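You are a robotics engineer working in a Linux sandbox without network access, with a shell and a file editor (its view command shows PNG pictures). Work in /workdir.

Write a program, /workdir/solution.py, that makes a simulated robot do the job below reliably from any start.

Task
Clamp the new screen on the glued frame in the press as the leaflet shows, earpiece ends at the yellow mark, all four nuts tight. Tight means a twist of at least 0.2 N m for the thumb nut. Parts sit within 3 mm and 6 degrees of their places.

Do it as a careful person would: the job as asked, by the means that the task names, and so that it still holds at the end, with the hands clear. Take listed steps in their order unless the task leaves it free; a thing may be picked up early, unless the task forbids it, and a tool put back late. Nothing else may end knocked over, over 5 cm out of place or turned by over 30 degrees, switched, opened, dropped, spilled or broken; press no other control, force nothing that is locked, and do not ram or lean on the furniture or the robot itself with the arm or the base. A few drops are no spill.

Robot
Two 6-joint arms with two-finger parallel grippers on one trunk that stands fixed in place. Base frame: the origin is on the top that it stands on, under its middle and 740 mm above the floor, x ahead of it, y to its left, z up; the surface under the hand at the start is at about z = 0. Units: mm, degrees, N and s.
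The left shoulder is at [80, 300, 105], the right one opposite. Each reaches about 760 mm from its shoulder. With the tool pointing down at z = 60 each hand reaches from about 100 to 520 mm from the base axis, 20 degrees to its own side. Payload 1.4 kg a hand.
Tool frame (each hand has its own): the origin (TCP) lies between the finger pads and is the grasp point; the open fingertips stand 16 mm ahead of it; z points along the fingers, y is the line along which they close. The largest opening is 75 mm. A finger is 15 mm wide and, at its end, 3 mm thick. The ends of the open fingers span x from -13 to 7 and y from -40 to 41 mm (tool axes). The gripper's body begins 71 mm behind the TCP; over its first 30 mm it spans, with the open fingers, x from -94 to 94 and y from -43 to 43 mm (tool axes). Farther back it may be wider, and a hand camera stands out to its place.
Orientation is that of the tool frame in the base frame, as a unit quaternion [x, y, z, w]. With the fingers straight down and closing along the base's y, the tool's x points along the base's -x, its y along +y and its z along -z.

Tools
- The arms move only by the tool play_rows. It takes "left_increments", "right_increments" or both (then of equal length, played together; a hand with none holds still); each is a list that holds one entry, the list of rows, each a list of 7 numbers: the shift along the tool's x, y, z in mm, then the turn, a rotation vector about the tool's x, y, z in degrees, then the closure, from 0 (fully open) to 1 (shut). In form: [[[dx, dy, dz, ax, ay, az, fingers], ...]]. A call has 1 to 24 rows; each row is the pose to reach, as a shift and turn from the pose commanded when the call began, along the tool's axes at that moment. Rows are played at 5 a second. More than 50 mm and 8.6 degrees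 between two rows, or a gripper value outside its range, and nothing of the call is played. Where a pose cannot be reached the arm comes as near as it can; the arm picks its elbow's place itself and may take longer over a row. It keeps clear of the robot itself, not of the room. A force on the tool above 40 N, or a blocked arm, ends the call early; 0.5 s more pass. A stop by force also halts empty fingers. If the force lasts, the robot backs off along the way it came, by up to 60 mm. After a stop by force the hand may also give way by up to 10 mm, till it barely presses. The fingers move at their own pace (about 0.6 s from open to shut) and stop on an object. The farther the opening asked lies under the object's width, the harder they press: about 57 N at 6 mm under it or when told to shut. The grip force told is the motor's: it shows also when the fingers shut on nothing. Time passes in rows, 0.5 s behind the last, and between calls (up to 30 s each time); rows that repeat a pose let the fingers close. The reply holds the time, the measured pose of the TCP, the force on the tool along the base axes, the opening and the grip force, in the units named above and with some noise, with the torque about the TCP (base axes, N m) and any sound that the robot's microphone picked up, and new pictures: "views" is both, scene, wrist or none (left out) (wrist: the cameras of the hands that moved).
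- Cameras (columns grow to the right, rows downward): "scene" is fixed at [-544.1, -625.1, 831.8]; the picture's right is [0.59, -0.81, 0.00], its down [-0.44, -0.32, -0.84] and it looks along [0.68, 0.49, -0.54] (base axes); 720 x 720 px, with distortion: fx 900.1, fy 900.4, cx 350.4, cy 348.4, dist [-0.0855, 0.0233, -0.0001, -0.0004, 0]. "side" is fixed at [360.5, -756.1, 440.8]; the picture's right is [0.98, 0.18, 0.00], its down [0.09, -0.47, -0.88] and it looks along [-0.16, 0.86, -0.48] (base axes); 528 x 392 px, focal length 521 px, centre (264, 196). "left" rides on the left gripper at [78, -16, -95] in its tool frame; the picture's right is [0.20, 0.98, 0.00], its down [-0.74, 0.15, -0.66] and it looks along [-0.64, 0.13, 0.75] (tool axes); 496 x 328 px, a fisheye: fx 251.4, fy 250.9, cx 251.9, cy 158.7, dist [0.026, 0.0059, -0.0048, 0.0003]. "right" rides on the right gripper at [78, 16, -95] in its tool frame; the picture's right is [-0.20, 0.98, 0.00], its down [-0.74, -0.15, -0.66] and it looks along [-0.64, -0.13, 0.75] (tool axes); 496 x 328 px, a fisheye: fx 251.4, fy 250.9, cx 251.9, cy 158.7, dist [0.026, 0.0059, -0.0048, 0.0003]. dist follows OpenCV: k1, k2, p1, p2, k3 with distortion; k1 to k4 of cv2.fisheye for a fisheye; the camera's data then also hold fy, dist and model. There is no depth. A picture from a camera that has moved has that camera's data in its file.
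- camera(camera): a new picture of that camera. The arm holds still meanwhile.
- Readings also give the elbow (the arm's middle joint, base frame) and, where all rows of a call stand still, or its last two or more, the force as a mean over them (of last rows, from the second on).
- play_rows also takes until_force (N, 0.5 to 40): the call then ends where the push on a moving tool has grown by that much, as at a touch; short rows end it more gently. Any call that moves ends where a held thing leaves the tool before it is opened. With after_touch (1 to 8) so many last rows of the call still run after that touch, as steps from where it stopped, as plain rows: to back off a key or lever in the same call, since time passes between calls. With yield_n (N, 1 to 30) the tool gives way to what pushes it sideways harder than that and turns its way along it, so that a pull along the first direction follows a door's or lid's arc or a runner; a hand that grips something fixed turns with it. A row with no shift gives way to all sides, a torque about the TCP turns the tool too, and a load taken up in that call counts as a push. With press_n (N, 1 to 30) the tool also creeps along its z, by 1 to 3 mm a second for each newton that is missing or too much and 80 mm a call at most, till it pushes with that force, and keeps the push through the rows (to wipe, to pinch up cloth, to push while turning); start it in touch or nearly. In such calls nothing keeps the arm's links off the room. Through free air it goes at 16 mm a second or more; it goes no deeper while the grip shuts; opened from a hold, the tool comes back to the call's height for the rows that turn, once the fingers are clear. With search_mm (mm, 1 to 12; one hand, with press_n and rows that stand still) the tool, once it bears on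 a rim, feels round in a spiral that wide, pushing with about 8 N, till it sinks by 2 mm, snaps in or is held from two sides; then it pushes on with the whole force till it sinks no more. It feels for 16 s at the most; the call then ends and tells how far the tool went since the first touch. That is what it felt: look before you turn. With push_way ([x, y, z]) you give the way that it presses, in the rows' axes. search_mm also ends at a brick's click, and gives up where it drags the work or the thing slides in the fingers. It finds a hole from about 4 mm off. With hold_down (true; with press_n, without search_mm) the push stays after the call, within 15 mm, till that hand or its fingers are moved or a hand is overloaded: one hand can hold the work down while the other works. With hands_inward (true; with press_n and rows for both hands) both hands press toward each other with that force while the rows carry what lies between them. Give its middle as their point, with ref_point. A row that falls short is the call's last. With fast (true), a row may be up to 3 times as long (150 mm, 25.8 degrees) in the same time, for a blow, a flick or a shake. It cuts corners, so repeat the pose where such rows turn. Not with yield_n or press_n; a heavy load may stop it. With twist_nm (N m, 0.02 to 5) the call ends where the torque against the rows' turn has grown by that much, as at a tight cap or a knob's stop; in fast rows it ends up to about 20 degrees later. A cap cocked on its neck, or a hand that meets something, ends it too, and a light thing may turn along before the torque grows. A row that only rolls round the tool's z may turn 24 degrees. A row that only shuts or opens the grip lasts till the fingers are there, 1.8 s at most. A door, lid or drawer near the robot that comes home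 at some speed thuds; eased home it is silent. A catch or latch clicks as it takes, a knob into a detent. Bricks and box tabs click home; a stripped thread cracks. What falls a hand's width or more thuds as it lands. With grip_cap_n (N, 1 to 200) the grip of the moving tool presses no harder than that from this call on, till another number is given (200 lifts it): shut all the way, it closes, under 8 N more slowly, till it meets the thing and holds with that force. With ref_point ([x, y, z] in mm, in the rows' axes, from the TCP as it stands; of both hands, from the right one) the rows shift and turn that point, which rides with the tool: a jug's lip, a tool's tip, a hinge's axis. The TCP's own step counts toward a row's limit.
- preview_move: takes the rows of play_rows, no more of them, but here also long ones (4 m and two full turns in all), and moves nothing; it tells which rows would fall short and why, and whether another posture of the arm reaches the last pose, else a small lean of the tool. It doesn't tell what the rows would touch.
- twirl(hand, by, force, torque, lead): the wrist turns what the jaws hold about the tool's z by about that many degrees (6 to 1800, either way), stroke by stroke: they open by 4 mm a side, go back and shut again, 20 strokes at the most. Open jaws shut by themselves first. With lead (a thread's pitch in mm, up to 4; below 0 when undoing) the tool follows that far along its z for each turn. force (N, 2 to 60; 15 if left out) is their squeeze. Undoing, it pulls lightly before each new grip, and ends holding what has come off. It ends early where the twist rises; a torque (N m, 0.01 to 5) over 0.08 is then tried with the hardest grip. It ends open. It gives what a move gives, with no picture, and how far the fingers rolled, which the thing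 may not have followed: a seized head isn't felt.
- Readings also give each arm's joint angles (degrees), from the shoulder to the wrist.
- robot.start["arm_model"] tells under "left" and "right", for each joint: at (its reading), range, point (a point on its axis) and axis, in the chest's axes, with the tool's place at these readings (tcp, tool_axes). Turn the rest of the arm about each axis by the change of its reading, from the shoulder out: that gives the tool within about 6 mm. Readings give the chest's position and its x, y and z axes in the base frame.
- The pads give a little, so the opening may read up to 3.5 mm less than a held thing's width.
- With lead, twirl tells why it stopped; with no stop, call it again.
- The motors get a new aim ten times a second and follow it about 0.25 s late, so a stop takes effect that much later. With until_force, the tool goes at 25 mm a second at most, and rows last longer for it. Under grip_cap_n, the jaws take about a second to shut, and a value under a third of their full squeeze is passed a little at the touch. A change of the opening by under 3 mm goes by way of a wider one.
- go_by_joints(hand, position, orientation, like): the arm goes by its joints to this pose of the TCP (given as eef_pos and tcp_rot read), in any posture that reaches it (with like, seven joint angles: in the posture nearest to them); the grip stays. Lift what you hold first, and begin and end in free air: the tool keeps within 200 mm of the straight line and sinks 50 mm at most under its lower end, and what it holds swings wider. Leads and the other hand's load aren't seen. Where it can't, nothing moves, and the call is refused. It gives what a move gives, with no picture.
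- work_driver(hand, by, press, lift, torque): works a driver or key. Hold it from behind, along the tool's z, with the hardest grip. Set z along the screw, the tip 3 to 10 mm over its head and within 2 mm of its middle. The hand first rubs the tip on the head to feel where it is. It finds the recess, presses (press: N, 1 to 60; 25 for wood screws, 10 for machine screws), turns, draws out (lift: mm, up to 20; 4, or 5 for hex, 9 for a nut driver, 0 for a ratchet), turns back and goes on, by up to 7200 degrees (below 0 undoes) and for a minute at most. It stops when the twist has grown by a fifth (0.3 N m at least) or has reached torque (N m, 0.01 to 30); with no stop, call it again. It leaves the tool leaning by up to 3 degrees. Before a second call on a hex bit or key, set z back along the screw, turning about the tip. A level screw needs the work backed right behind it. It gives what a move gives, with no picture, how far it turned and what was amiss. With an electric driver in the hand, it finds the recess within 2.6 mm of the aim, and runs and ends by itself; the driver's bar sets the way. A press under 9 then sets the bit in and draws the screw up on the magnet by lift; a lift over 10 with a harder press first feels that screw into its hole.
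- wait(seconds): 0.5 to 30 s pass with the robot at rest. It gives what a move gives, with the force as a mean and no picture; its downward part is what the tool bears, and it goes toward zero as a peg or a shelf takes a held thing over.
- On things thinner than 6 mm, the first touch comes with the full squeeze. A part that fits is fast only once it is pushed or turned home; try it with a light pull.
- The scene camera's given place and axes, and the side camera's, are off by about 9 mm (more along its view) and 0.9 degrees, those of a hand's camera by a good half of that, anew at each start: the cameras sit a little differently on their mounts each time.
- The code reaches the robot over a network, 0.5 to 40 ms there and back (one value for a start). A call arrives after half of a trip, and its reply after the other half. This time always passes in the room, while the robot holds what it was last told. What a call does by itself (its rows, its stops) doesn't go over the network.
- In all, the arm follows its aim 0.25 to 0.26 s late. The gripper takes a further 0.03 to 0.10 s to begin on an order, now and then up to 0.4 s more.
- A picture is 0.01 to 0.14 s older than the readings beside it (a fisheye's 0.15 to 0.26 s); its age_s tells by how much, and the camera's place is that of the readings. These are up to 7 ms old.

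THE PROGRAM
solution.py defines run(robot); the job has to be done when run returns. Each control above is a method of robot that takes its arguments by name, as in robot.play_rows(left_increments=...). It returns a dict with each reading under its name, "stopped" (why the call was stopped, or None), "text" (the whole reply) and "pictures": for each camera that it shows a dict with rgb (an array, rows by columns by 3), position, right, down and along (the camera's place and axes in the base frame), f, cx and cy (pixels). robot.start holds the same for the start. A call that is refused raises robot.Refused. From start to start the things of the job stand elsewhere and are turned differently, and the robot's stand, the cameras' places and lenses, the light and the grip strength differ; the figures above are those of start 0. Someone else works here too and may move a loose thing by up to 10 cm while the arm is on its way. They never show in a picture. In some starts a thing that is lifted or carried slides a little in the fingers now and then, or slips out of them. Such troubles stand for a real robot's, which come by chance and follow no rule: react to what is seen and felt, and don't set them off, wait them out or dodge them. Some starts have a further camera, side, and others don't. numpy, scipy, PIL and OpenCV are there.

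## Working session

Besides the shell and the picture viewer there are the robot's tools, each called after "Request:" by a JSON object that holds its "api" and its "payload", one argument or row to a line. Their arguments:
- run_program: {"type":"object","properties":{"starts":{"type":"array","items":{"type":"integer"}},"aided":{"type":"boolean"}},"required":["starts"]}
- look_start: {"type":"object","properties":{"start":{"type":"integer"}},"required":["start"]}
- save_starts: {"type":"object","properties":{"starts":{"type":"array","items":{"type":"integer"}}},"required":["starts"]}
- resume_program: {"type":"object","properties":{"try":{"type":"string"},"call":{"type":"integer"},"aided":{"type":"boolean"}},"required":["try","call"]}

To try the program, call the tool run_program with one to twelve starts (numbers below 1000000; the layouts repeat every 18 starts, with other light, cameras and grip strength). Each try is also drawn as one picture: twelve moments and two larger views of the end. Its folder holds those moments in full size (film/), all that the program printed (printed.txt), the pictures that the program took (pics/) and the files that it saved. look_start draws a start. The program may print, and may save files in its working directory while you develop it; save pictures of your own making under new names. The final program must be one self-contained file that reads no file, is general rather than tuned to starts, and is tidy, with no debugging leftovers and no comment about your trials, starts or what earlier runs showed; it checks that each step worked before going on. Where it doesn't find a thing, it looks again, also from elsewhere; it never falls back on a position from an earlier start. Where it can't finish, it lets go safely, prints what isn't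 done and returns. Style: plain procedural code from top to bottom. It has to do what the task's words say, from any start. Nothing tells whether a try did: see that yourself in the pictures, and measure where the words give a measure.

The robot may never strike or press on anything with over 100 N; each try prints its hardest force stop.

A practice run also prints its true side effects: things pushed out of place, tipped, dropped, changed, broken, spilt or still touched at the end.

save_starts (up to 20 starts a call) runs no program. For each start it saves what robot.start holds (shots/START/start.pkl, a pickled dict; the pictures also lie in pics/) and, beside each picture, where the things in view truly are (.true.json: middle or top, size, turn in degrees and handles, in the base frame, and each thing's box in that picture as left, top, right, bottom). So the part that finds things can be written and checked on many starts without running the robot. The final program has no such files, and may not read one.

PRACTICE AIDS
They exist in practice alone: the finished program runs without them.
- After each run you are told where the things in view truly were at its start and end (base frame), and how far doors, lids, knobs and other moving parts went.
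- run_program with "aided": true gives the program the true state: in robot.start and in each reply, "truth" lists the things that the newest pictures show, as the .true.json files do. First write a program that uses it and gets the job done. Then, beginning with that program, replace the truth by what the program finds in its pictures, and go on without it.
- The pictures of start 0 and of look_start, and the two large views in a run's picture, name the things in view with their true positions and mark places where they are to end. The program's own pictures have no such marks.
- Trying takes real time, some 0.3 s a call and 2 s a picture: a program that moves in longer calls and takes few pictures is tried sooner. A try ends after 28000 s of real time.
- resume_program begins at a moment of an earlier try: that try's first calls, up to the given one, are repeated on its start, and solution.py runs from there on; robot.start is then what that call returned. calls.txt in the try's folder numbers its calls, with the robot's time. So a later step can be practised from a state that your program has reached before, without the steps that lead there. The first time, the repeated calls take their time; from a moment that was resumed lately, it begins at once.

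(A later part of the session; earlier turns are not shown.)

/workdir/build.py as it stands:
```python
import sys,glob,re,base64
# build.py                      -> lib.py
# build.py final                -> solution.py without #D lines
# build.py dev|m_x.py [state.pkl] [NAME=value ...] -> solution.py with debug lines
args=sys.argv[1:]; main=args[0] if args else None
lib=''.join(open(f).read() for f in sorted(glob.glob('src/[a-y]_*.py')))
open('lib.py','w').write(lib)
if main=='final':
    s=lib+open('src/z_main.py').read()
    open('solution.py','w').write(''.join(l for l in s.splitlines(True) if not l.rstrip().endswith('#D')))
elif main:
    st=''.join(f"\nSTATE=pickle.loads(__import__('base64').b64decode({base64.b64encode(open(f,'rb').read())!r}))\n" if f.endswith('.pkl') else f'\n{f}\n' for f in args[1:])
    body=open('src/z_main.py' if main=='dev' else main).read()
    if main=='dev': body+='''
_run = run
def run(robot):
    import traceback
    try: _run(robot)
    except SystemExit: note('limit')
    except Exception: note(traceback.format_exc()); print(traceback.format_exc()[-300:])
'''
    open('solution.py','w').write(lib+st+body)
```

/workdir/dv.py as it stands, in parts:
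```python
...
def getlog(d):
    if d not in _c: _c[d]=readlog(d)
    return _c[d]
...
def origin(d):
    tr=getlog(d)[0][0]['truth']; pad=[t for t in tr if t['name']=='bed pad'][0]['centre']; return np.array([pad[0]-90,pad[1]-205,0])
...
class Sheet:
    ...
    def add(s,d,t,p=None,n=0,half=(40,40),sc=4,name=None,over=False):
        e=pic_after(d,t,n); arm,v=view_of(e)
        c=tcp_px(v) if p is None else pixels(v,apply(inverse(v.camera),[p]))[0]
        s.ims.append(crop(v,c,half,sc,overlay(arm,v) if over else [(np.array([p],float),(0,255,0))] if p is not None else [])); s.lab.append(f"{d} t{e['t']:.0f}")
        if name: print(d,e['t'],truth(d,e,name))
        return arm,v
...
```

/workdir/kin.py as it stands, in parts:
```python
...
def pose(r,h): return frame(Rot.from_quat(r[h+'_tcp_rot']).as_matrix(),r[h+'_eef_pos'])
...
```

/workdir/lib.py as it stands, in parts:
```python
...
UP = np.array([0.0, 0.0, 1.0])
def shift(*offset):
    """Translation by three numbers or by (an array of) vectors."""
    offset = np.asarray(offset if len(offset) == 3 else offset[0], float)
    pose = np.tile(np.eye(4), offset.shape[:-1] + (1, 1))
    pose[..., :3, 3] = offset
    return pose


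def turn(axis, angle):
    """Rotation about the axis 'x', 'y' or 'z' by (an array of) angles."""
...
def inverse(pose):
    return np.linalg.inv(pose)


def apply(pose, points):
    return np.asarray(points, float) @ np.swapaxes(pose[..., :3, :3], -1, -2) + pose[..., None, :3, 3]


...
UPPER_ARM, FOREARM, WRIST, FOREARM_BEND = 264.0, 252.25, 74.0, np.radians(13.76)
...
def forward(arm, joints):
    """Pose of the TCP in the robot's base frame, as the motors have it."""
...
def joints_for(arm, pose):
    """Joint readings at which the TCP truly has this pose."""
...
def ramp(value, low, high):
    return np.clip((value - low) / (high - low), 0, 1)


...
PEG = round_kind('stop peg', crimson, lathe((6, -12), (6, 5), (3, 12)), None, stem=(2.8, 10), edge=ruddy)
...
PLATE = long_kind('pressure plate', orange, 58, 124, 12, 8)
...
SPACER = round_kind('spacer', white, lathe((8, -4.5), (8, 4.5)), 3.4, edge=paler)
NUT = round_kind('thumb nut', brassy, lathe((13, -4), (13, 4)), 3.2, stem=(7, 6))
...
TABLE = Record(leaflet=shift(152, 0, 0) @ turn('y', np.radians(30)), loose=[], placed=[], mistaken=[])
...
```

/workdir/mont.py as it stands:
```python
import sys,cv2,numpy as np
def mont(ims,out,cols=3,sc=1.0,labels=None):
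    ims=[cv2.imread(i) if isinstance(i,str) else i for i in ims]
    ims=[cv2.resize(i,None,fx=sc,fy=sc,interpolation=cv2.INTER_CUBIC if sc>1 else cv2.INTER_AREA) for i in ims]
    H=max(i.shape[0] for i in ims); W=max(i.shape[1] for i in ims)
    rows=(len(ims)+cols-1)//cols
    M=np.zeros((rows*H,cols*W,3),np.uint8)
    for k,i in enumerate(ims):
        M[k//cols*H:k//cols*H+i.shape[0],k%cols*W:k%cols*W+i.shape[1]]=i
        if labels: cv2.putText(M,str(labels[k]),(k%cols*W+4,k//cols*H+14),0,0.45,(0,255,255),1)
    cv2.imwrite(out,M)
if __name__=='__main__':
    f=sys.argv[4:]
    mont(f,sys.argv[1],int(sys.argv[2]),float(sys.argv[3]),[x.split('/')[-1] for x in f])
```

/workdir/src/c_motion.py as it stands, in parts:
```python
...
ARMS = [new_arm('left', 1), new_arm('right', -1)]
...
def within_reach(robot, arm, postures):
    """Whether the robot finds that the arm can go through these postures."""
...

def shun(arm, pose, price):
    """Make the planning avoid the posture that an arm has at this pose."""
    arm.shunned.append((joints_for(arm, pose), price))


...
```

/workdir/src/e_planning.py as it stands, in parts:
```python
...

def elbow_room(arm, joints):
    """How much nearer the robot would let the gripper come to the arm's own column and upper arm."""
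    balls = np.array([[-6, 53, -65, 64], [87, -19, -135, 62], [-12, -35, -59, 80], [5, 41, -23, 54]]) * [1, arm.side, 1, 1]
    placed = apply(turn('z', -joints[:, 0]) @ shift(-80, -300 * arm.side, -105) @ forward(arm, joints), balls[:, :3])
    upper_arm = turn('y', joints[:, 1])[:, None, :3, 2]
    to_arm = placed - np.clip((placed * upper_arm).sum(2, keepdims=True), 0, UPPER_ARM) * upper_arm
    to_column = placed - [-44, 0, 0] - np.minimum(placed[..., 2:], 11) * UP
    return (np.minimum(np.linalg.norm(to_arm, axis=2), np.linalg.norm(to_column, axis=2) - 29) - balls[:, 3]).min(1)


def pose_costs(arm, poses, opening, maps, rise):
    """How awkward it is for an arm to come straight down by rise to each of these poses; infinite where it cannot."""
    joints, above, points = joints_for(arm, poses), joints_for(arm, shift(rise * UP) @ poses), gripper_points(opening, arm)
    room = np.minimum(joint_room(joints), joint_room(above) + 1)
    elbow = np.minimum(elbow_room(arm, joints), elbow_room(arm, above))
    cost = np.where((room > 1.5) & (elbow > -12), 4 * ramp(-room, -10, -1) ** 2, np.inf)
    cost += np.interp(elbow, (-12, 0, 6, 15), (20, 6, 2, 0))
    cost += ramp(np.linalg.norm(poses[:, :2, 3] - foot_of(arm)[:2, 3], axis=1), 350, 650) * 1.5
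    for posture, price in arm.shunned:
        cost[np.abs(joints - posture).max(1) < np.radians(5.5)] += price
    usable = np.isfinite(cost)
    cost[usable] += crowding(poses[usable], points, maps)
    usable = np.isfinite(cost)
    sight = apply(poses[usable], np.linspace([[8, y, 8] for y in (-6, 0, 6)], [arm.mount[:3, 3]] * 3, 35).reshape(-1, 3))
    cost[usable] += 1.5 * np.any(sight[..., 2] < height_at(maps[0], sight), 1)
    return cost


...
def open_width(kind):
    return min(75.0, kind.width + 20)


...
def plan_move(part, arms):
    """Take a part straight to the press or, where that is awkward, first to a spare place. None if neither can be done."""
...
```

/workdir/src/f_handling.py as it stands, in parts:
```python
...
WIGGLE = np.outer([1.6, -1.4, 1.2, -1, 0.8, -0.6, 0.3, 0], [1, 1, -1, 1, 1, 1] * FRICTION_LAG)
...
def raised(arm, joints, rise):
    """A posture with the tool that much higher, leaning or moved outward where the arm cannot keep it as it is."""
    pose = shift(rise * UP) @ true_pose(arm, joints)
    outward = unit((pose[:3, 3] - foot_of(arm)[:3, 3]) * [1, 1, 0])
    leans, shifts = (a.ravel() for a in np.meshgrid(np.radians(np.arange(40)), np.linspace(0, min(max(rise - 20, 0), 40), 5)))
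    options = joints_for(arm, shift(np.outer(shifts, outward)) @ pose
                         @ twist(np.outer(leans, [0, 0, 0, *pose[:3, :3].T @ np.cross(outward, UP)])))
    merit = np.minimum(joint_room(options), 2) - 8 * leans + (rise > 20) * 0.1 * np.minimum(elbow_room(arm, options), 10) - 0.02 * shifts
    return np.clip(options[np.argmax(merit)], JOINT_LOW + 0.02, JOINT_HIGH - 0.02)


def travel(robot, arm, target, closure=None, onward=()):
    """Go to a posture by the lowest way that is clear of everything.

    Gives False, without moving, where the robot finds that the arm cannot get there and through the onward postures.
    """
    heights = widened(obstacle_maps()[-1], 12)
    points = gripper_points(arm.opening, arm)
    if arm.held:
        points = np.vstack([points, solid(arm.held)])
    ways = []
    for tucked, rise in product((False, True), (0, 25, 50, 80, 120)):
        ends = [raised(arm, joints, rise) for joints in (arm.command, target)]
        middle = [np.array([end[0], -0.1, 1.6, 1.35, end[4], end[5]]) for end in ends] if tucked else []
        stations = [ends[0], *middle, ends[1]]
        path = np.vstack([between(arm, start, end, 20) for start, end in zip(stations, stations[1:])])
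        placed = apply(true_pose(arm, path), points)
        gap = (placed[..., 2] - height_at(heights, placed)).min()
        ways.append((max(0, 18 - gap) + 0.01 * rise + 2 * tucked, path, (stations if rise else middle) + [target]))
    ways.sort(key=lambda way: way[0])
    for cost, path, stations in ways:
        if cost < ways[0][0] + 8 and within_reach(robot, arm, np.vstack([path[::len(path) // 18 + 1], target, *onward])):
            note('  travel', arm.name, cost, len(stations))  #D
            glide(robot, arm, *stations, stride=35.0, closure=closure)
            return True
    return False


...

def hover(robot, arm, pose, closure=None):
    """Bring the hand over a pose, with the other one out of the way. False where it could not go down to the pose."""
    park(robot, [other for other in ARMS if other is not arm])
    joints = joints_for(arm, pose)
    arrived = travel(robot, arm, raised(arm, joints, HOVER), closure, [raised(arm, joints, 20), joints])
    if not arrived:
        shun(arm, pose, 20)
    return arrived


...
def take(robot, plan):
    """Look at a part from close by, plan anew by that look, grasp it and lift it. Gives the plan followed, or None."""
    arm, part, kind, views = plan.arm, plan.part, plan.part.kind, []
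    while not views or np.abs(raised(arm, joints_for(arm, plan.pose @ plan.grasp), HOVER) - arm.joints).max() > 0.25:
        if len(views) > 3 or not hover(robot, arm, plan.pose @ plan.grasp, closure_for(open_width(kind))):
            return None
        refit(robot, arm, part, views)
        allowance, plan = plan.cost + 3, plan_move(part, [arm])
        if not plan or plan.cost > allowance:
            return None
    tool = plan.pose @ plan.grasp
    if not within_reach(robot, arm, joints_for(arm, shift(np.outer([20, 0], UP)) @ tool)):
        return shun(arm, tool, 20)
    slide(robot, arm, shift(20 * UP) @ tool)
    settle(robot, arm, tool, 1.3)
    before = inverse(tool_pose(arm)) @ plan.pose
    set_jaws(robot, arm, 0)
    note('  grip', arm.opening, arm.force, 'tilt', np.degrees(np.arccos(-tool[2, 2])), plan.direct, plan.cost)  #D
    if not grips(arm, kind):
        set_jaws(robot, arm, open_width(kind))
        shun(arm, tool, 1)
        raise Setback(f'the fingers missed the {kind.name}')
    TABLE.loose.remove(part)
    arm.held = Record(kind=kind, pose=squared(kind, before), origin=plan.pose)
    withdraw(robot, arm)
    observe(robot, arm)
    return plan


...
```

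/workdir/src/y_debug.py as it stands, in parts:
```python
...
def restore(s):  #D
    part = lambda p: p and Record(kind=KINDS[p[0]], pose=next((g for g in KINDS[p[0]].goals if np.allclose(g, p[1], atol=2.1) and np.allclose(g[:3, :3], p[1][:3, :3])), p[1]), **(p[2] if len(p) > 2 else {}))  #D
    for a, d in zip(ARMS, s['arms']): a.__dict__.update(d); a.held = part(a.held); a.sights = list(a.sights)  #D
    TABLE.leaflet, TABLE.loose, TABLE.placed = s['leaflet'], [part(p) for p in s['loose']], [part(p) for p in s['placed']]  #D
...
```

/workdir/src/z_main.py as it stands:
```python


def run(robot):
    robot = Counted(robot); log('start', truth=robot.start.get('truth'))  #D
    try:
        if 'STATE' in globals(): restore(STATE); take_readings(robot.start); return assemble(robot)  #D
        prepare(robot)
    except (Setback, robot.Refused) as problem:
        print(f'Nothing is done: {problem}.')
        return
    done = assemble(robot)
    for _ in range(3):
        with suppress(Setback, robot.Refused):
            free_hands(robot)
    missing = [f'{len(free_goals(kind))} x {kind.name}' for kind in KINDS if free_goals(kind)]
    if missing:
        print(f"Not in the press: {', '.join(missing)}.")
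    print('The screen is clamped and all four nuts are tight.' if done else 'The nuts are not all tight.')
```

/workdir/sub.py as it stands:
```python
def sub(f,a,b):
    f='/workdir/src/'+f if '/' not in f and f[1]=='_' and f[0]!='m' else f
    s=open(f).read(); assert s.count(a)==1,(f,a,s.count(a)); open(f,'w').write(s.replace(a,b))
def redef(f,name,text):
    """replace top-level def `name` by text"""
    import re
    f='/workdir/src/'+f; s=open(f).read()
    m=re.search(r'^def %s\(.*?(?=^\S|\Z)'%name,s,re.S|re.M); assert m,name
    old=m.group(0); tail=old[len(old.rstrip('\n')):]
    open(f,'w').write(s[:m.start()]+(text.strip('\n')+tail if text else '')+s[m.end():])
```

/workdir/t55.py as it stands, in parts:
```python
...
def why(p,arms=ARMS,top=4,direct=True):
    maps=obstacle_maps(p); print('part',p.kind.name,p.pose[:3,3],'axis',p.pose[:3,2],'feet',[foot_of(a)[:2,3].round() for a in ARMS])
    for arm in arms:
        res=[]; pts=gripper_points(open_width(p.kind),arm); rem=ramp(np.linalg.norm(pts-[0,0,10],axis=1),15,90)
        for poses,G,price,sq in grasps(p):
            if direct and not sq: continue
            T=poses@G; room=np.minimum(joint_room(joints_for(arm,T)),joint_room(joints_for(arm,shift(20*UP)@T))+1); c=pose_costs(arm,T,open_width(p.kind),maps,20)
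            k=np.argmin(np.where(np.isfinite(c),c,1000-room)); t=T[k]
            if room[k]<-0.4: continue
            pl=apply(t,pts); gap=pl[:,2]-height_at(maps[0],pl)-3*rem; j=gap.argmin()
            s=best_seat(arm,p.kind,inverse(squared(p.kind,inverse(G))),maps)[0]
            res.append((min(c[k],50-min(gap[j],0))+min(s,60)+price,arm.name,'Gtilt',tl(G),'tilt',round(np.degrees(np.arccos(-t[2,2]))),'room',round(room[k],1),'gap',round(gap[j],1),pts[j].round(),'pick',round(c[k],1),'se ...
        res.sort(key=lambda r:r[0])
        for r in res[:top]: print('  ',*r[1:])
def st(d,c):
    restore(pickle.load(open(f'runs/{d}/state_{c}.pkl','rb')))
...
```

```bash
cd /workdir && cat sub.py && cat > e1.py <<'E'
from sub import *
redef('src/e_planning.py','elbow_room','''def elbow_room(arm, joints, opening):
    """How much nearer the robot would let a gripper come to the arms' feet, the upper arms and the camera pole."""
    balls = np.array([[x, side * (opening / 2 + y), z, radius] for x, y, z, radius in ((-6, -3, -9, 46), (-12, 1, -62, 58)) for side in (-1, 1)]
                     + [[81, -19 * arm.side, -117, 44], [-59, 0, -74, 76], [-44, 0, -225, 60]])
    placed = apply(forward(arm, joints), balls[:, :3])
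    gaps = [np.linalg.norm(np.maximum(np.abs(placed - [60, y, 0]) - [13, 84, 46], 0), axis=2) for y in (-300, 300)]
    shoulder = shift(60, 300 * arm.side, 0) @ turn('z', joints[:, 0]) @ shift(20, 0, 105) @ turn('y', joints[:, 1])
    for rod, length, radius in ((shoulder, UPPER_ARM, 20), (shift(74, -314 * arm.side, 105), UPPER_ARM, 20),
                                (shift(31, 0, 0) @ turn('y', -0.46), 450, 12)):
        local = apply(inverse(rod), placed)
        gaps.append(np.linalg.norm(local - np.clip(local[..., 2:], 0, length) * UP, axis=2) - radius)
    return (np.min(gaps, 0) - balls[:, 3]).min(1)
''')
sub('src/e_planning.py','''    elbow = np.minimum(elbow_room(arm, joints), elbow_room(arm, above))
    cost = np.where((room > 1.5) & (elbow > -12), 4 * ramp(-room, -10, -1) ** 2, np.inf)
    cost += np.interp(elbow, (-12, 0, 6, 15), (20, 6, 2, 0))''','''    elbow = np.minimum(elbow_room(arm, joints, opening), elbow_room(arm, above, opening))
    cost = np.where((room > 1.5) & (elbow > -8), 4 * ramp(-room, -10, -1) ** 2, np.inf)
    cost += np.interp(elbow, (-8, 0, 6, 16), (20, 8, 2.5, 0))''')
sub('src/e_planning.py','''    for posture, price in arm.shunned:
        cost[np.abs(joints - posture).max(1) < np.radians(5.5)] += price''','''    for pose, price in arm.shunned:
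        cost += price * np.exp(-(((poses - pose) / [0.3, 0.3, 0.3, 30]) ** 2).sum((1, 2)))''')
redef('src/c_motion.py','shun','''def shun(arm, pose, price):
    """Make the planning avoid this pose of an arm's tool, and those like it."""
    arm.shunned.append((pose, price))
''')
sub('src/f_handling.py','elbow_room(arm, options)','elbow_room(arm, options, arm.opening)')
sub('src/f_handling.py','        shun(arm, pose, 20)','        shun(arm, pose, 12)')
sub('src/f_handling.py','''    if not within_reach(robot, arm, joints_for(arm, shift(np.outer([20, 0], UP)) @ tool)):
        return shun(arm, tool, 20)''','''    if not within_reach(robot, arm, way_down(arm, joints_for(arm, tool))):
        return shun(arm, tool, 12)''')
sub('src/f_handling.py','''def hover(robot, arm, pose, closure=None):''','''def way_down(arm, joints):
    """The postures that an arm goes through as it settles from above."""
    return np.vstack([raised(arm, joints, 20), joints + arm.droop + WIGGLE[:2]])


def hover(robot, arm, pose, closure=None):''')
sub('src/f_handling.py',"closure, [raised(arm, joints, 20), joints])","closure, way_down(arm, joints))")
sub('src/f_handling.py',"path[::len(path) // 18 + 1]","path[::len(path) // 17 + 1]")
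sub('src/y_debug.py',"a.sights = list(a.sights)","a.sights = list(a.sights); a.shunned = [s for s in a.shunned if s[0].ndim == 2]")
sub('t55.py',"elbow_room(arm,joints_for(arm,t[None]))","elbow_room(arm,joints_for(arm,t[None]),open_width(p.kind))")
E
python3 e1.py && python3 build.py && cat > t77.py <<'E'
from t55 import *
import time
def near(k,xy): return min([p for p in TABLE.loose if p.kind is k],key=lambda p:np.linalg.norm(p.pose[:2,3]-xy))
for d,c,k,xy in (('018_start4',164,PEG,(-274,-320)),('018_start14',152,PEG,(-233,-261)),('018_start15',634,NUT,(-143,-370))):
    st(d,c); p=near(k,xy); print(d,'base',(inverse(ARMS[1].base)@p.pose)[:3,3]); why(p,top=3,direct=False)
    t=time.time(); pl=plan_move(p,ARMS); print('  PLAN',pl and (pl.arm.name,pl.cost,pl.direct),time.time()-t)
E
OMP_NUM_THREADS=1 python3 t77.py; python3 summ.py -q 018_start10 018_start12 018_start7 018_start0| cut -c1-220
```

```text
def sub(f,a,b):
    f='/workdir/src/'+f if '/' not in f and f[1]=='_' and f[0]!='m' else f
    s=open(f).read(); assert s.count(a)==1,(f,a,s.count(a)); open(f,'w').write(s.replace(a,b))
def redef(f,name,text):
    """replace top-level def `name` by text"""
    import re
    f='/workdir/src/'+f; s=open(f).read()
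    m=re.search(r'^def %s\(.*?(?=^\S|\Z)'%name,s,re.S|re.M); assert m,name
    old=m.group(0); tail=old[len(old.rstrip('\n')):]
    open(f,'w').write(s[:m.start()]+(text.strip('\n')+tail if text else '')+s[m.end():])
## 018_start10
c242 t429 | new screen left [-90 205 17] 1.0 D 4.1 cf g56.8 tilt21 >[0,0,37],3.2 p1 h4.0 h3.6 p1 h4.0 h3.8 p1 h4.1 h3.7 p1 h3.9 h3.8 p1 h4.1 h3.8 p1 h3.3 h3.1 s0.9/0.8
c287 t519 | pressure plate right [146 -296 12] 0.9 R 14.1 cf
c294 t536 cf | SETBACK no pressure plate is within reach
c297 t545 s0.0/0.0
c345 t632 | pressure plate right [146 -297 11] 0.9 R 14.1 cf
c349 t646 cf | SETBACK no pressure plate is within reach
c352 t655 s0.0/0.0
c400 t741 | pressure plate right [147 -297 11] 0.9 R 14.1 cf
c404 t754 cf | SETBACK no pressure plate is within reach
c407 t764 s0.0/0.0
c455 t851 | pressure plate right [147 -297 11] 0.9 R 14.0 cf
c459 t863 cf | SETBACK no pressure plate is within reach
c462 t872 s0.0/0.0
c510 t961 | pressure plate right [147 -297 11] 0.9 R 14.0 cf
c514 t974 cf | SETBACK no pressure plate is within reach
c517 t984 s0.0/0.0
c565 t1072 | pressure plate right [147 -297 11] 0.9 R 14.1 cf
c569 t1087 cf | SETBACK no pressure plate is within reach
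c572 t1097 s0.0/0.0
c620 t1185 | pressure plate right [147 -297 11] 0.9 R 14.2 cf
c624 t1200 cf | SETBACK no pressure plate is within reach
## 018_start12
c171 t311 | peg right [68 -344 30] 1.0 D 5.1 cf g10.3 tilt35 >[-35.5,52,36],3.1 p1 h0.0 s0.9/1.0
c243 t439 | new screen left [-90 204 17] 1.0 D 3.4 cf g56.7 tilt7 >[0,0,37],2.8 p1 h4.4 h3.9 p1 h4.0 h3.4 s0.8/0.9
c344 t617 | spacer left [-265 -315 7] -0.0 R 9.1 !body
   ... x 4
c369 t617 | spacer right [-265 -315 7] -0.0 D 9.4 !body
c381 t649 | spacer left [-265 -315 7] -0.0 R 10.5 !body
   ... x 5
c408 t649 | spacer right [-265 -315 7] -0.0 D 11.4 !body
c418 t649 | spacer left [-265 -315 7] -0.0 R 11.6 !body
   ... x 9
c485 t649 | spacer left [-265 -315 7] -0.0 R 17.4 cf | SETBACK the spacer is not where it was
c489 t727 s0.2/0.3 s0.3/0.3 s0.2/0.4 s0.2/0.1
c587 t912 | spacer left [-267 -315 4] 1.0 D 1.7 !other !body
   ... x 25
c737 t985 | spacer left [-267 -315 4] 1.0 D 2.8 !other
   ... x 1
c753 t1005 | spacer left [-264 -314 4] 1.0 D 2.4 cf !body
c761 t1007 | spacer left [-262 -314 4] 1.0 D 2.4 cf !body
c769 t1010 | spacer left [-261 -314 4] 1.0 D 2.6 !other
   ... x 6
c918 t1222 nl nl nl nl round [----] [2.9 2.8 2.9 2.8]
c1081 t1585 nl nl nl nl round [----] [3.6 3.6 3.6 3.6]
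c1157 t1734 nl nl nl nl round [----] [4.4 4.4 4.4 4.4]
c1232 t1878 nl nl nl nl round [----] [5.2 5.2 5.2 5.2]
c1307 t2022 | limit
## 018_start7
c76 t142 | peg right [-2 -340 42] 1.0 D 1.6 cf g10.1 tilt7 SLID >[-35.5,-52,36],1.0 p2 h1.2 s0.9/1.0
c170 t307 | peg right [181 -296 22] 1.0 D 6.3 cf g10.5 tilt44 >[35.5,52,36],3.1 p1 h-0.2 s0.7/1.0
c240 t426 | new screen left [-90 205 17] 1.0 D 3.5 cf g56.8 tilt7 >[0,0,37],2.9 p1 h4.8 h4.4 p1 h4.8 h4.5 p1 h4.7 h4.5 p1 h4.6 h4.4 p1 h4.3 h3.6 p1 h4.4 h4.0 p1 h3.9 h3.3 s0.8/0.9
c437 t773 | spacer right [-141 -340 10] 0.8 D 3.1 cf g14.2 tilt15 >[52,-38,65.5],1.1 p1 h-0.8 s0.9/0.9
c543 t970 | nut left [-217 -336 10] 1.0 D 3.8 !other
   ... x 11
c635 t984 | nut left [-218 -338 10] 1.0 D 3.9 !other
   ... x 11
c701 t984 | nut right [-218 -338 10] 1.0 D 5.3 cf g24.4 tilt20 >[52,-38,80],3.6 p1 thr4.0/81.9/-0.1 s0.6/0.9
c728 t1040 nl nl nl nl round [----] [2.9 2.9 2.9 2.9]
c900 t1418 nl nl nl nl round [----] [3.7 3.7 3.7 3.7]
c976 t1565 nl nl nl nl round [----] [4.5 4.5 4.5 4.5]
c1051 t1704 nl nl nl nl round [----] [5.3 5.3 5.3 5.3]
c1126 t1846 nl nl TW TW nl TW nl TW round [np.-_np.T_np.T_np.T_] [6.1 5.9 6.1 5.8]
c1233 t2007 | limit
## 018_start0
c167 t302 | peg right [128 -309 30] 1.0 D 8.7 cf g10.5 tilt44 >[35.5,52,36],5.6 SLID >[35.5,52,36],inf | set down 1.4 [-190 -80 22] 1.0 cf
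c192 t350 | peg right [-169 -78 5] 0.0 R 18.3 cf g10.4 tilt35 | set down 6.7 [-190 -80 6] 0.0 cf
c212 t394 | peg left [-190 -79 5] 0.0 D 4.7 cf
c219 t411 | peg left [-192 -76 5] -0.0 R 16.2 cf g10.3 tilt51 | set down 1.9 [-190 0 22] 1.0 cf
c307 t576 | new screen left [-90 204 17] 1.0 D 3.4 cf g56.9 tilt7 >[0,0,37],2.8 p1 h4.1 h3.5 p1 h4.0 h3.5 p1 h3.7 h3.3 s0.9/0.9
c339 t637 | pressure plate right [88 -214 14] 1.0 D 4.2 cf g57.8 tilt28 SLID >[0,0,45],2.8 p1 h-0.9 s0.8/1.0
c415 t773 | spacer right [-116 -386 10] 0.8 D 1.3 cf cf g14.6 tilt21 >[-52,-38,65.5],0.4 p1 h-1.2 s0.9/0.6
c443 t822 | spacer right [7 -386 10] 0.7 D 2.2 cf g14.8 tilt13 SLID >[-52,38,65.5],3.4 p1 h12.1 h12.0 p1 h12.1 h12.0 p1 h12.3 h12.2 p1 h12.7 h12.3 p1 h12.2 h3.3 s0.7/0.5
c483 t911 | spacer right [-121 -328 12] 1.0 D 2.5 cf g14.3 tilt35 SLID >[52,-38,65.5],0.8 p3 h0.1 s0.7/0.6
c553 t1039 | nut left [-203 -245 11] 0.7 D 1.2 cf cf g24.1 tilt7 >[-52,-38,80],0.0 p1 thr156.0/83.0/0.1 s0.8/0.9
c607 t1141 | nut left [-217 -353 10] 1.0 D 2.9 cf !other
c611 t1147 | nut left [-220 -354 10] 1.0 D 2.6 !other
   ... x 3
c642 t1147 | nut left [-220 -354 10] 1.0 D 3.1 !other cf STOP None ['left hand out of reach, approached as far as the arm can: row 2 (row 2: the arm would meet the other ar | SETBACK the left arm did not get through: out
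c659 t1170 s0.0/0.0
c708 t1263 | nut left [-217 -354 10] 1.0 D 3.1 !other
   ... x 6
c743 t1263 | nut left [-217 -354 10] 1.0 D 3.4 cf g25.0 tilt40 >[52,-38,80],0.4 p20 >[52,-38,80],0.6 p20 >[52,-38,80],0.8 p14 thr136.0/83.8/0.3 s0.7/0.9
c859 t1521 nl nl nl nl round [----] [2.9 2.9 2.9 2.9]
c1022 t1887 nl nl nl nl round [----] [3.7 3.7 3.7 3.7]
c1098 t2038 | limitTraceback (most recent call last):
  File "/workdir/e1.py", line 2, in <module>
    redef('src/e_planning.py','elbow_room','''def elbow_room(arm, joints, opening):
    ~~~~~^^^^^^^^^^^^^^^^^^^^^^^^^^^^^^^^^^^^^^^^^^^^^^^^^^^^^^^^^^^^^^^^^^^^^^^^^^
        """How much nearer the robot would let a gripper come to the arms' feet, the upper arms and the camera pole."""
        ^^^^^^^^^^^^^^^^^^^^^^^^^^^^^^^^^^^^^^^^^^^^^^^^^^^^^^^^^^^^^^^^^^^^^^^^^^^^^^^^^^^^^^^^^^^^^^^^^^^^^^^^^^^^^^^
    ...<9 lines>...
        return (np.min(gaps, 0) - balls[:, 3]).min(1)
        ^^^^^^^^^^^^^^^^^^^^^^^^^^^^^^^^^^^^^^^^^^^^^
    ''')
    ^^^^
  File "/workdir/sub.py", line 7, in redef
    f='/workdir/src/'+f; s=open(f).read()
                           ~~~~^^^
FileNotFoundError: [Errno 2] No such file or directory: '/workdir/src/src/e_planning.py'
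python3.13: can't open file '/workdir/t77.py': [Errno 2] No such file or directory
```

```bash
cd /workdir && sed -i "s#'src/#'#g" e1.py && python3 e1.py && python3 build.py && cat > t77.py <<'E'
from t55 import *
import time
def near(k,xy): return min([p for p in TABLE.loose if p.kind is k],key=lambda p:np.linalg.norm(p.pose[:2,3]-xy))
for d,c,k,xy in (('018_start4',164,PEG,(-274,-320)),('018_start14',152,PEG,(-233,-261)),('018_start15',634,NUT,(-143,-370)),('018_start12',587,SPACER,(-267,-315)),('018_start0',607,NUT,(-217,-353)),('018_start10',294,PLATE,(146,-296))):
    st(d,c); p=near(k,xy); print(d,'base',(inverse(ARMS[1].base)@p.pose)[:3,3]); why(p,top=3,direct=False)
    t=time.time(); pl=plan_move(p,ARMS); print('  PLAN',pl and (pl.arm.name,pl.cost,pl.direct),time.time()-t)
E
OMP_NUM_THREADS=1 python3 t77.py
```

```text
018_start4 base [ 126.69 -207.47   22.  ]
part stop peg [-274.19 -320.56   22.  ] axis [0. 0. 1.] feet [array([-286.,  150.]), array([-270., -458.])]
   left Gtilt 35 tilt 35 room 33.5 gap 13.8 [  6. -19.  16.] pick 2.6 seat 0.1 elbow [8.]
   left Gtilt 28 tilt 28 room 26.3 gap 13.8 [  6. -19.  16.] pick 2.5 seat 0.8 elbow [8.]
   left Gtilt 40 tilt 40 room 38.9 gap 13.8 [  6. -19.  16.] pick 2.3 seat 0.1 elbow [9.]
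   right Gtilt 21 tilt 21 room 24.0 gap 13.8 [  6. -19.  16.] pick 1.8 seat 1.8 elbow [9.]
   right Gtilt 21 tilt 21 room 24.3 gap 15.3 [  6. -19.  16.] pick 1.6 seat 1.9 elbow [10.]
   right Gtilt -10 tilt 10 room 24.4 gap 13.7 [ -6. -19.  16.] pick 0.0 seat 4.7 elbow [16.]
  PLAN ('left', np.float64(3.656069970341649), True) 0.17301082611083984
018_start14 base [  91.08 -221.16   22.  ]
part stop peg [-233.41 -261.06   22.  ] axis [0. 0. 1.] feet [array([-269.,  249.]), array([-288., -351.])]
   left Gtilt 0 tilt 0 room 2.4 gap 13.8 [ -6. -19.  16.] pick inf seat 0.7 elbow [-30.]
   left Gtilt -10 tilt 10 room 6.4 gap 13.7 [ -6. -19.  16.] pick inf seat 0.7 elbow [-32.]
   left Gtilt 40 tilt 40 room 29.3 gap 13.8 [  6. -19.  16.] pick inf seat 0.0 elbow [-33.]
   right Gtilt -20 tilt 20 room 15.9 gap 15.1 [ -6. -19.  16.] pick 12.7 seat 5.3 elbow [-3.]
   right Gtilt -20 tilt 20 room 16.3 gap 13.6 [ -6. -19.  16.] pick 12.8 seat 7.2 elbow [-3.]
   right Gtilt -20 tilt 20 room 15.3 gap 17.1 [ -6. -19.  16.] pick 12.7 seat 5.4 elbow [-3.]
  PLAN ('right', np.float64(17.04661864669538), True) 2.864943265914917
018_start15 base [ 212.72 -255.75    8.81]
part thumb nut [-143.74 -370.5     8.81] axis [-0.5  -0.51  0.7 ] feet [array([-271.,  198.]), array([-271., -400.])]
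   left Gtilt 51 tilt 51 room 0.2 gap -90.6 [ -21.  -56. -100.] pick inf seat 1.0 elbow [-41.]
   left Gtilt 51 tilt 51 room 0.0 gap -102.1 [-46. -56. -64.] pick inf seat 0.6 elbow [-42.]
   left Gtilt 51 tilt 51 room -0.3 gap -105.7 [-34. -56. -64.] pick inf seat 0.6 elbow [-43.]
   right Gtilt -34 tilt 17 room 28.9 gap -3.9 [  6. -26.  16.] pick inf seat 6.9 elbow [-18.]
   right Gtilt -20 tilt 26 room 17.3 gap 0.2 [ 6. 26. 16.] pick 14.5 seat inf elbow [-2.]
   right Gtilt -34 tilt 22 room 29.1 gap -40.3 [ 93.  31. -92.] pick inf seat 9.0 elbow [-19.]
  PLAN ('right', np.float64(18.98955505763158), False) 1.1667346954345703
018_start12 base [  86.19 -256.54    4.5 ]
part spacer [-267.06 -315.91    4.5 ] axis [0. 0. 1.] feet [array([-327.,  198.]), array([-347., -400.])]
   left Gtilt -20 tilt 20 room 7.9 gap 1.5 [ -6. -21.  16.] pick 7.2 seat 0.3 elbow [2.]
   left Gtilt -20 tilt 20 room 7.8 gap 3.0 [ -6. -21.  16.] pick 6.7 seat 0.3 elbow [3.]
   left Gtilt -27 tilt 27 room 9.6 gap 5.0 [ -6. -21.  16.] pick 5.5 seat 0.3 elbow [4.]
   right Gtilt -27 tilt 27 room 16.0 gap 1.5 [ -6. -21.  16.] pick 0.7 seat 3.0 elbow [16.]
   right Gtilt -27 tilt 27 room 15.6 gap 3.0 [ -6. -21.  16.] pick 0.7 seat 3.0 elbow [16.]
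   right Gtilt -27 tilt 27 room 15.0 gap 5.0 [ -6. -21.  16.] pick 0.7 seat 3.1 elbow [17.]
  PLAN ('right', np.float64(5.992058882573928), True) 0.11060452461242676
018_start0 base [ 195.71 -242.14   10.  ]
part thumb nut [-217.18 -353.31   10.  ] axis [0. 0. 1.] feet [array([-322.,  207.]), array([-320., -402.])]
   left Gtilt 44 tilt 44 room 19.9 gap 4.5 [  6. -26.  16.] pick 1.1 seat 0.5 elbow [16.]
   left Gtilt 40 tilt 40 room 11.4 gap 4.5 [  6. -26.  16.] pick 1.7 seat 0.5 elbow [14.]
   left Gtilt 48 tilt 48 room 24.8 gap 4.5 [  6. -26.  16.] pick 1.1 seat 0.5 elbow [18.]
   right Gtilt -27 tilt 27 room 22.5 gap 4.3 [ -6. -26.  16.] pick 0.0 seat 5.7 elbow [25.]
   right Gtilt -20 tilt 20 room 21.4 gap 4.3 [ -6. -26.  16.] pick 0.0 seat 6.9 elbow [20.]
   right Gtilt -34 tilt 34 room 21.2 gap 4.2 [ -6. -26.  16.] pick 0.7 seat 4.7 elbow [28.]
  PLAN ('left', np.float64(3.838508996949166), True) 0.1532139778137207
018_start10 base [ 528.21 -362.62    9.32]
part pressure plate [ 148.09 -294.74    9.32] axis [ 0.21 -0.01  0.98] feet [array([-319.,  349.]), array([-333., -251.])]
   right Gtilt 0 tilt 2 room -0.1 gap -2.0 [-6. 38. 16.] pick inf seat 1.2 elbow [171.]
   right Gtilt 0 tilt 2 room -0.3 gap -2.0 [-6. 38. 16.] pick inf seat 1.4 elbow [171.]
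   right Gtilt 0 tilt 2 room 0.1 gap -2.0 [-6. 38. 16.] pick inf seat 1.0 elbow [171.]
  PLAN None 1.7338664531707764
```

```bash
cd /workdir && python3 summ.py -v 018_start9 | cut -c1-330 | head -14; python3 summ.py -v 018_start0 | cut -c1-330 | head -12; cat > t78.py <<'E'
from dv import *
import sys
for d in sys.argv[1:]:
    L,P=getlog(d); o=origin(d); seen=set()
    for e in L:
        if e['tag']=='play' and e.get('truth'):
            for t in e['truth']:
                c=(np.array(t['centre'])-o).round().astype(int)
                if 'peg' in t['name'] and abs(c[0])<80 and abs(c[1])<110:
                    k=(*c.tolist(),t['tilt'])
                    if k not in seen and c[2]<45: print(d,round(e['t']),k)
                    seen.add(k)
E
OMP_NUM_THREADS=1 python3 t78.py 018_start9 018_start0
```

```text
## 018_start9
c54 t95 | peg left [-155 -50 6] -0.0 D 3.5 cf[-2 1.3 0.2] 0.7, 1.0, -0.1
c58 t115 | peg left [-157 -49 6] -0.1 R 13.8 cf[0.1 0.0 0.1] 0.7, 1.0, -0.0 g10.5 tilt44 | set down 2.6 [-100 0 14] 0.0 cf[2.5 0.2 -0.0] 0.7, 1.0, -0.0
c76 t165 | peg left [-97 0 13] -0.0 D 2.6 cf[1.7 -0.2 -0.3] 0.7, 1.0, -0.0 g10.6 tilt51 >[-35.5,-52,36],0.8 p1 h-0.6 s[0.3 -0.2 -0.2] [0.6 -0.0 -0.0] 0.9 44 0.9
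c99 t203 | peg left [-199 56 22] 1.0 D 0.5 cf[-0.3 -0.1 0] 0.9, 0.9, 1.0 g10.7 tilt7 >[0,68.5,36],0.0 p7 h-0.1 s[0.2 0.5 -0.0] [0.0 0.5 0.0] 0.9 76 1.0
c130 t261 | peg right [-180 -394 22] 1.0 D 1.1 cf[-0.1 0.1 0] 0.9, 0.9, 1.0 g10.6 tilt14 >[0,-68.5,36],0.5 p1 h-0.4 s[0.3 0.0 -0.1] [-0.8 0.8 0.0] 0.9 87 1.0
c153 t301 | peg left [109 -32 30] 1.0 D 2.2 cf[-0.1 0.0 0] 0.7, 1.0, 1.0 g10.8 tilt21 >[35.5,-52,36],1.1 p1 h1.4 s[0.5 0.4 0.0] [-0.8 0.4 -0.0] 0.9 78 1.0
c180 t350 | peg left [-200 -313 22] 1.0 D 2.6 cf[-1.9 -1.7 0] 0.9, 1.0, 1.0 g11.1 tilt28 >[35.5,52,36],0.8 p1 h-0.1 s[0.5 -0.5 0.1] [0.2 0.4 0.0] 0.9 81 1.0
c203 t389 | peg right [217 -246 22] 1.0 D 6.9 cf[-0.2 6.5 0] 0.7, 0.9, 1.0 g10.7 tilt48 >[-35.5,52,36],inf | set down 1.7 [-100 0 30] 1.0 cf[-3.5 -1.2 0] 0.7, 1.0, 1.0
c229 t440 | peg left [-103 -1 30] 1.0 D 1.3 cf[0.1 1.0 0] 0.9, 1.0, 1.0 g11.0 tilt0 >[-35.5,52,36],0.7 p2 h-0.6 s[-0.4 0.4 -0.1] [-0.8 -0.0 0.0] 0.8 77 1.0
c254 t485 | bed pad left [92 205 18] 1.0 D 1.8 cf[-2.7 1.6 0] 0.8, 1.0, 1.0 g56.7 tilt14 >[0,0,27],0.8 p1 h0.0 s[-0.2 -0.2 0.7] [0.2 0.5 0.1] 0.8 143 1.0
c278 t528 | glued frame left [-0 204 18] 1.0 D 1.4 cf[-0.0 1.0 0] 0.8, 0.9, 1.0 g57.0 tilt14 >[0,0,33.5],2.8 p1 h1.4 s[-1.0 -2.8 0.4] [0.8 -0.6 0.2] 0.8 137 0.8
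c301 t565 | new screen left [-90 204 17] 1.0 D 3.4 cf[0.6 -0.1 0] 0.9, 1.0, 1.0 g56.8 tilt7 >[0,0,37],2.8 p1 h4.7 h4.4 p1 h4.7 h4.5 p1 h4.8 h4.5 p1 h4.7 h4.8 p1 h4.7 h4.4 p1 h4.6 h4.5 p1 h4.2 h3.6 p1 h4.6 h4.2 p1 h4.3 h3.5 p1 h4.1 h3.5 p1 h4.6 h4.6 p1 h4.5 h4.4 p1 h4.4 h3.8 p1 h4.3 h3.8 p1 h4.8 h4.5
c610 t1296 | new screen left [-90 203 17] 1.0 D 3.0 cf[-0.1 0.5 0] 0.9, 1.0, 1.0 g57.0 tilt14 >[0,0,37],2.8 p1 h3.1 h2.5 s[1.1 -0.5 0.1] [0.3 -0.1 0.1] 0.9 137 0.9
## 018_start0
c54 t96 | peg left [-182 -93 22] 1.0 D 0.5 cf[-0.5 0.5 0] 0.8, 1.0, 1.0 g10.8 tilt7 >[0,68.5,36],0.0 p1 h-0.8 s[0.1 0.3 -0.2] [-0.2 0.8 0.1] 0.9 82 1.0
c76 t147 | peg left [-213 -192 22] 1.0 D 1.0 cf[-0.1 -3 0] 0.8, 1.0, 1.0 g10.6 tilt0 >[-35.5,-52,36],0.1 p1 h-1.5 s[0.7 0.1 -0.2] [-0.3 0.9 -0.0] 0.9 85 1.0
c98 t187 | peg left [-52 -127 30] 1.0 D 1.0 cf[0.0 -1.1 0] 0.8, 1.0, 1.0 g10.3 tilt7 >[0,-68.5,36],0.3 p2 h-0.3 s[1.0 -0.3 -0.2] [0.4 1.0 0.0] 0.9 82 1.0
c120 t220 | peg left [-127 -225 30] 1.0 D 1.8 cf[0.7 0.4 0] 0.9, 0.9, 1.0 g10.8 tilt0 >[-35.5,52,36],0.7 p1 h-0.4 s[0.5 0.1 -0.3] [0.1 0.7 0.1] 0.9 84 1.0
c143 t260 | peg right [-38 -246 30] 1.0 D 2.2 cf[1.0 -1.2 0] 0.7, 1.0, 1.0 g10.4 tilt21 >[35.5,-52,36],1.4 p2 h-0.4 s[0.7 0.5 -0.0] [-0.1 0.4 -0.0] 0.9 86 1.0
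c167 t302 | peg right [128 -309 30] 1.0 D 8.7 cf[-0.5 0.3 0] 0.8, 1.0, 1.0 g10.5 tilt44 >[35.5,52,36],5.6 SLID >[35.5,52,36],inf | set down 1.4 [-190 -80 22] 1.0 cf[20.7 1.4 -16.4] 0.7, 0.8, 0.0
c192 t350 | peg right [-169 -78 5] 0.0 R 18.3 cf[-0.4 0.4 0.3] 0.8, 0.8, 0.0 g10.4 tilt35 | set down 6.7 [-190 -80 6] 0.0 cf[-0.0 0.5 -0.3] 0.7, 0.8, 0.0
c212 t394 | peg left [-190 -79 5] 0.0 D 4.7 cf[-2.5 3.2 -0.5] 0.9, 1.0, -0.0
c219 t411 | peg left [-192 -76 5] -0.0 R 16.2 cf[-0.2 -0.0 0.1] 0.9, 1.0, -0.0 g10.3 tilt51 | set down 1.9 [-190 0 22] 1.0 cf[1.0 -0.7 0] 0.9, 0.9, 1.0
c239 t463 | peg left [-188 -0 22] 1.0 D 1.4 cf[0.0 -0.1 0] 0.8, 0.9, 1.0 g10.3 tilt7 >[35.5,52,36],0.8 p2 h0.7 s[0.8 -0.8 0.0] [0.6 0.7 -0.0] 0.8 81 1.0
c262 t504 | bed pad left [92 204 18] 1.0 D 1.8 cf[-2.3 0.4 0] 0.9, 1.0, 1.0 g56.9 tilt14 >[0,0,27],2.8 p1 h1.5 s[-0.4 0.2 0.5] [-0.5 -0.0 -0.0] 0.8 136 1.0
018_start9 194 (-36, -51, 44, 0)
018_start9 197 (-35, -52, 35, 0)
018_start9 199 (-35, -52, 32, 0)
018_start9 201 (-35, -52, 31, 0)
018_start9 232 (0, 69, 43, 0)
018_start9 234 (2, 71, 41, 0)
018_start9 237 (0, 71, 41, 1)
018_start9 239 (2, 71, 41, 1)
018_start9 242 (1, 70, 41, 1)
018_start9 244 (0, 71, 41, 0)
018_start9 250 (0, 70, 43, 1)
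018_start9 252 (2, 70, 41, 1)
018_start9 255 (0, 69, 34, 1)
018_start9 257 (0, 69, 31, 0)
018_start9 292 (0, -69, 43, 0)
018_start9 295 (0, -69, 33, 0)
018_start9 297 (0, -69, 31, 0)
018_start9 343 (35, -52, 38, 0)
018_start9 346 (35, -52, 33, 0)
018_start9 348 (36, -52, 31, 0)
018_start9 380 (35, 52, 44, 0)
018_start9 383 (36, 52, 37, 1)
018_start9 385 (36, 52, 31, 0)
018_start9 474 (-35, 52, 43, 0)
018_start9 476 (-33, 53, 41, 0)
018_start9 479 (-35, 52, 37, 0)
018_start9 481 (-36, 52, 31, 0)
018_start9 524 (35, -52, 31, 0)
018_start9 559 (-36, -52, 31, 0)
018_start9 559 (0, -70, 32, 6)
018_start9 563 (0, -70, 32, 5)
018_start9 599 (0, 69, 31, 1)
018_start9 599 (0, -70, 31, 5)
018_start9 604 (36, -52, 31, 1)
018_start9 604 (36, 52, 31, 1)
018_start9 609 (0, -70, 31, 4)
018_start9 625 (0, 69, 31, 4)
018_start9 630 (0, -70, 31, 3)
018_start9 632 (0, -69, 31, 3)
018_start9 635 (37, -52, 31, 4)
018_start9 635 (36, 52, 31, 3)
018_start9 637 (0, 69, 31, 2)
018_start9 637 (36, 52, 31, 4)
018_start9 656 (0, -69, 31, 2)
018_start9 661 (-37, -52, 32, 6)
018_start9 661 (-37, 52, 31, 4)
018_start9 663 (-36, -52, 31, 4)
018_start9 663 (-36, 52, 31, 3)
018_start9 666 (-36, -52, 31, 2)
018_start9 681 (-37, 52, 31, 5)
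018_start9 684 (-36, -52, 31, 3)
018_start9 692 (-36, -52, 31, 1)
018_start9 692 (-36, 52, 31, 1)
018_start9 694 (0, -69, 31, 1)
018_start9 718 (36, -52, 31, 2)
018_start9 718 (36, 52, 31, 2)
018_start9 733 (37, 52, 32, 6)
018_start9 738 (0, 70, 31, 4)
018_start9 740 (37, -52, 31, 3)
018_start9 740 (0, 70, 31, 5)
018_start9 743 (37, -52, 31, 5)
018_start9 743 (37, 52, 32, 7)
018_start9 746 (37, -52, 32, 5)
018_start9 748 (37, -52, 32, 7)
018_start9 750 (37, -52, 32, 6)
018_start9 784 (0, 69, 31, 3)
018_start9 800 (37, 52, 32, 8)
018_start9 954 (1, -69, 31, 0)
018_start9 996 (-36, 52, 31, 4)
018_start9 1001 (38, 52, 32, 8)
018_start9 1018 (1, -69, 31, 1)
018_start9 1069 (38, 52, 32, 7)
018_start9 1072 (38, -52, 32, 7)
018_start9 1154 (0, 70, 32, 6)
018_start9 1157 (0, 70, 32, 5)
018_start9 1193 (1, -69, 31, 2)
018_start9 1203 (-35, 52, 31, 0)
018_start9 1253 (38, 52, 32, 6)
018_start9 1268 (38, -52, 32, 8)
018_start9 1309 (37, 52, 32, 5)
018_start9 1368 (-20, 70, 30, 90)
018_start9 1368 (1, -68, 31, 0)
018_start9 1371 (-35, 52, 31, 1)
018_start9 1796 (-35, 51, 31, 0)
018_start0 138 (-1, 68, 44, 0)
018_start0 141 (0, 69, 35, 0)
018_start0 143 (0, 69, 31, 0)
018_start0 178 (-37, -51, 44, 0)
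018_start0 180 (-35, -52, 35, 0)
018_start0 182 (-35, -52, 31, 0)
018_start0 209 (1, -67, 43, 1)
018_start0 211 (1, -67, 41, 1)
018_start0 214 (0, -68, 34, 1)
018_start0 216 (0, -68, 31, 0)
018_start0 252 (-36, 52, 43, 1)
018_start0 254 (-36, 52, 36, 1)
018_start0 256 (-35, 52, 31, 0)
018_start0 257 (-35, 52, 31, 1)
018_start0 291 (35, -53, 43, 1)
018_start0 293 (34, -54, 41, 1)
018_start0 296 (35, -52, 33, 1)
018_start0 298 (36, -52, 31, 0)
018_start0 492 (36, 53, 43, 1)
018_start0 495 (37, 53, 41, 1)
018_start0 498 (36, 52, 34, 1)
018_start0 500 (36, 52, 31, 0)
018_start0 534 (0, -69, 31, 0)
018_start0 537 (-36, -52, 31, 0)
018_start0 537 (-36, 52, 31, 0)
018_start0 569 (36, -52, 31, 4)
018_start0 569 (36, 52, 31, 1)
018_start0 618 (0, -69, 31, 1)
018_start0 623 (37, 52, 31, 4)
018_start0 631 (37, 52, 32, 5)
018_start0 633 (36, -52, 31, 3)
018_start0 633 (37, 52, 32, 7)
018_start0 635 (36, -52, 31, 2)
018_start0 635 (37, 52, 32, 6)
018_start0 820 (37, -52, 31, 4)
018_start0 861 (37, -52, 31, 3)
018_start0 882 (37, 52, 31, 5)
018_start0 943 (1, -69, 31, 0)
018_start0 983 (36, -52, 31, 1)
018_start0 983 (37, 52, 31, 3)
018_start0 1080 (37, 52, 31, 2)
018_start0 1120 (36, -51, 31, 1)
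018_start0 1120 (36, 52, 31, 2)
018_start0 1312 (36, -51, 31, 0)
018_start0 1341 (37, -52, 31, 0)
018_start0 1341 (37, 52, 31, 0)
018_start0 1357 (1, 68, 31, 0)
018_start0 1378 (1, 69, 31, 0)
018_start0 1378 (-34, -52, 31, 0)
018_start0 1390 (-35, 51, 31, 0)
018_start0 1418 (37, -52, 31, 1)
018_start0 1447 (-34, 51, 31, 0)
018_start0 1479 (36, 51, 31, 0)
018_start0 1498 (2, -69, 31, 0)
018_start0 1511 (36, 61, 36, 38)
018_start0 1516 (36, 69, 30, 90)
```

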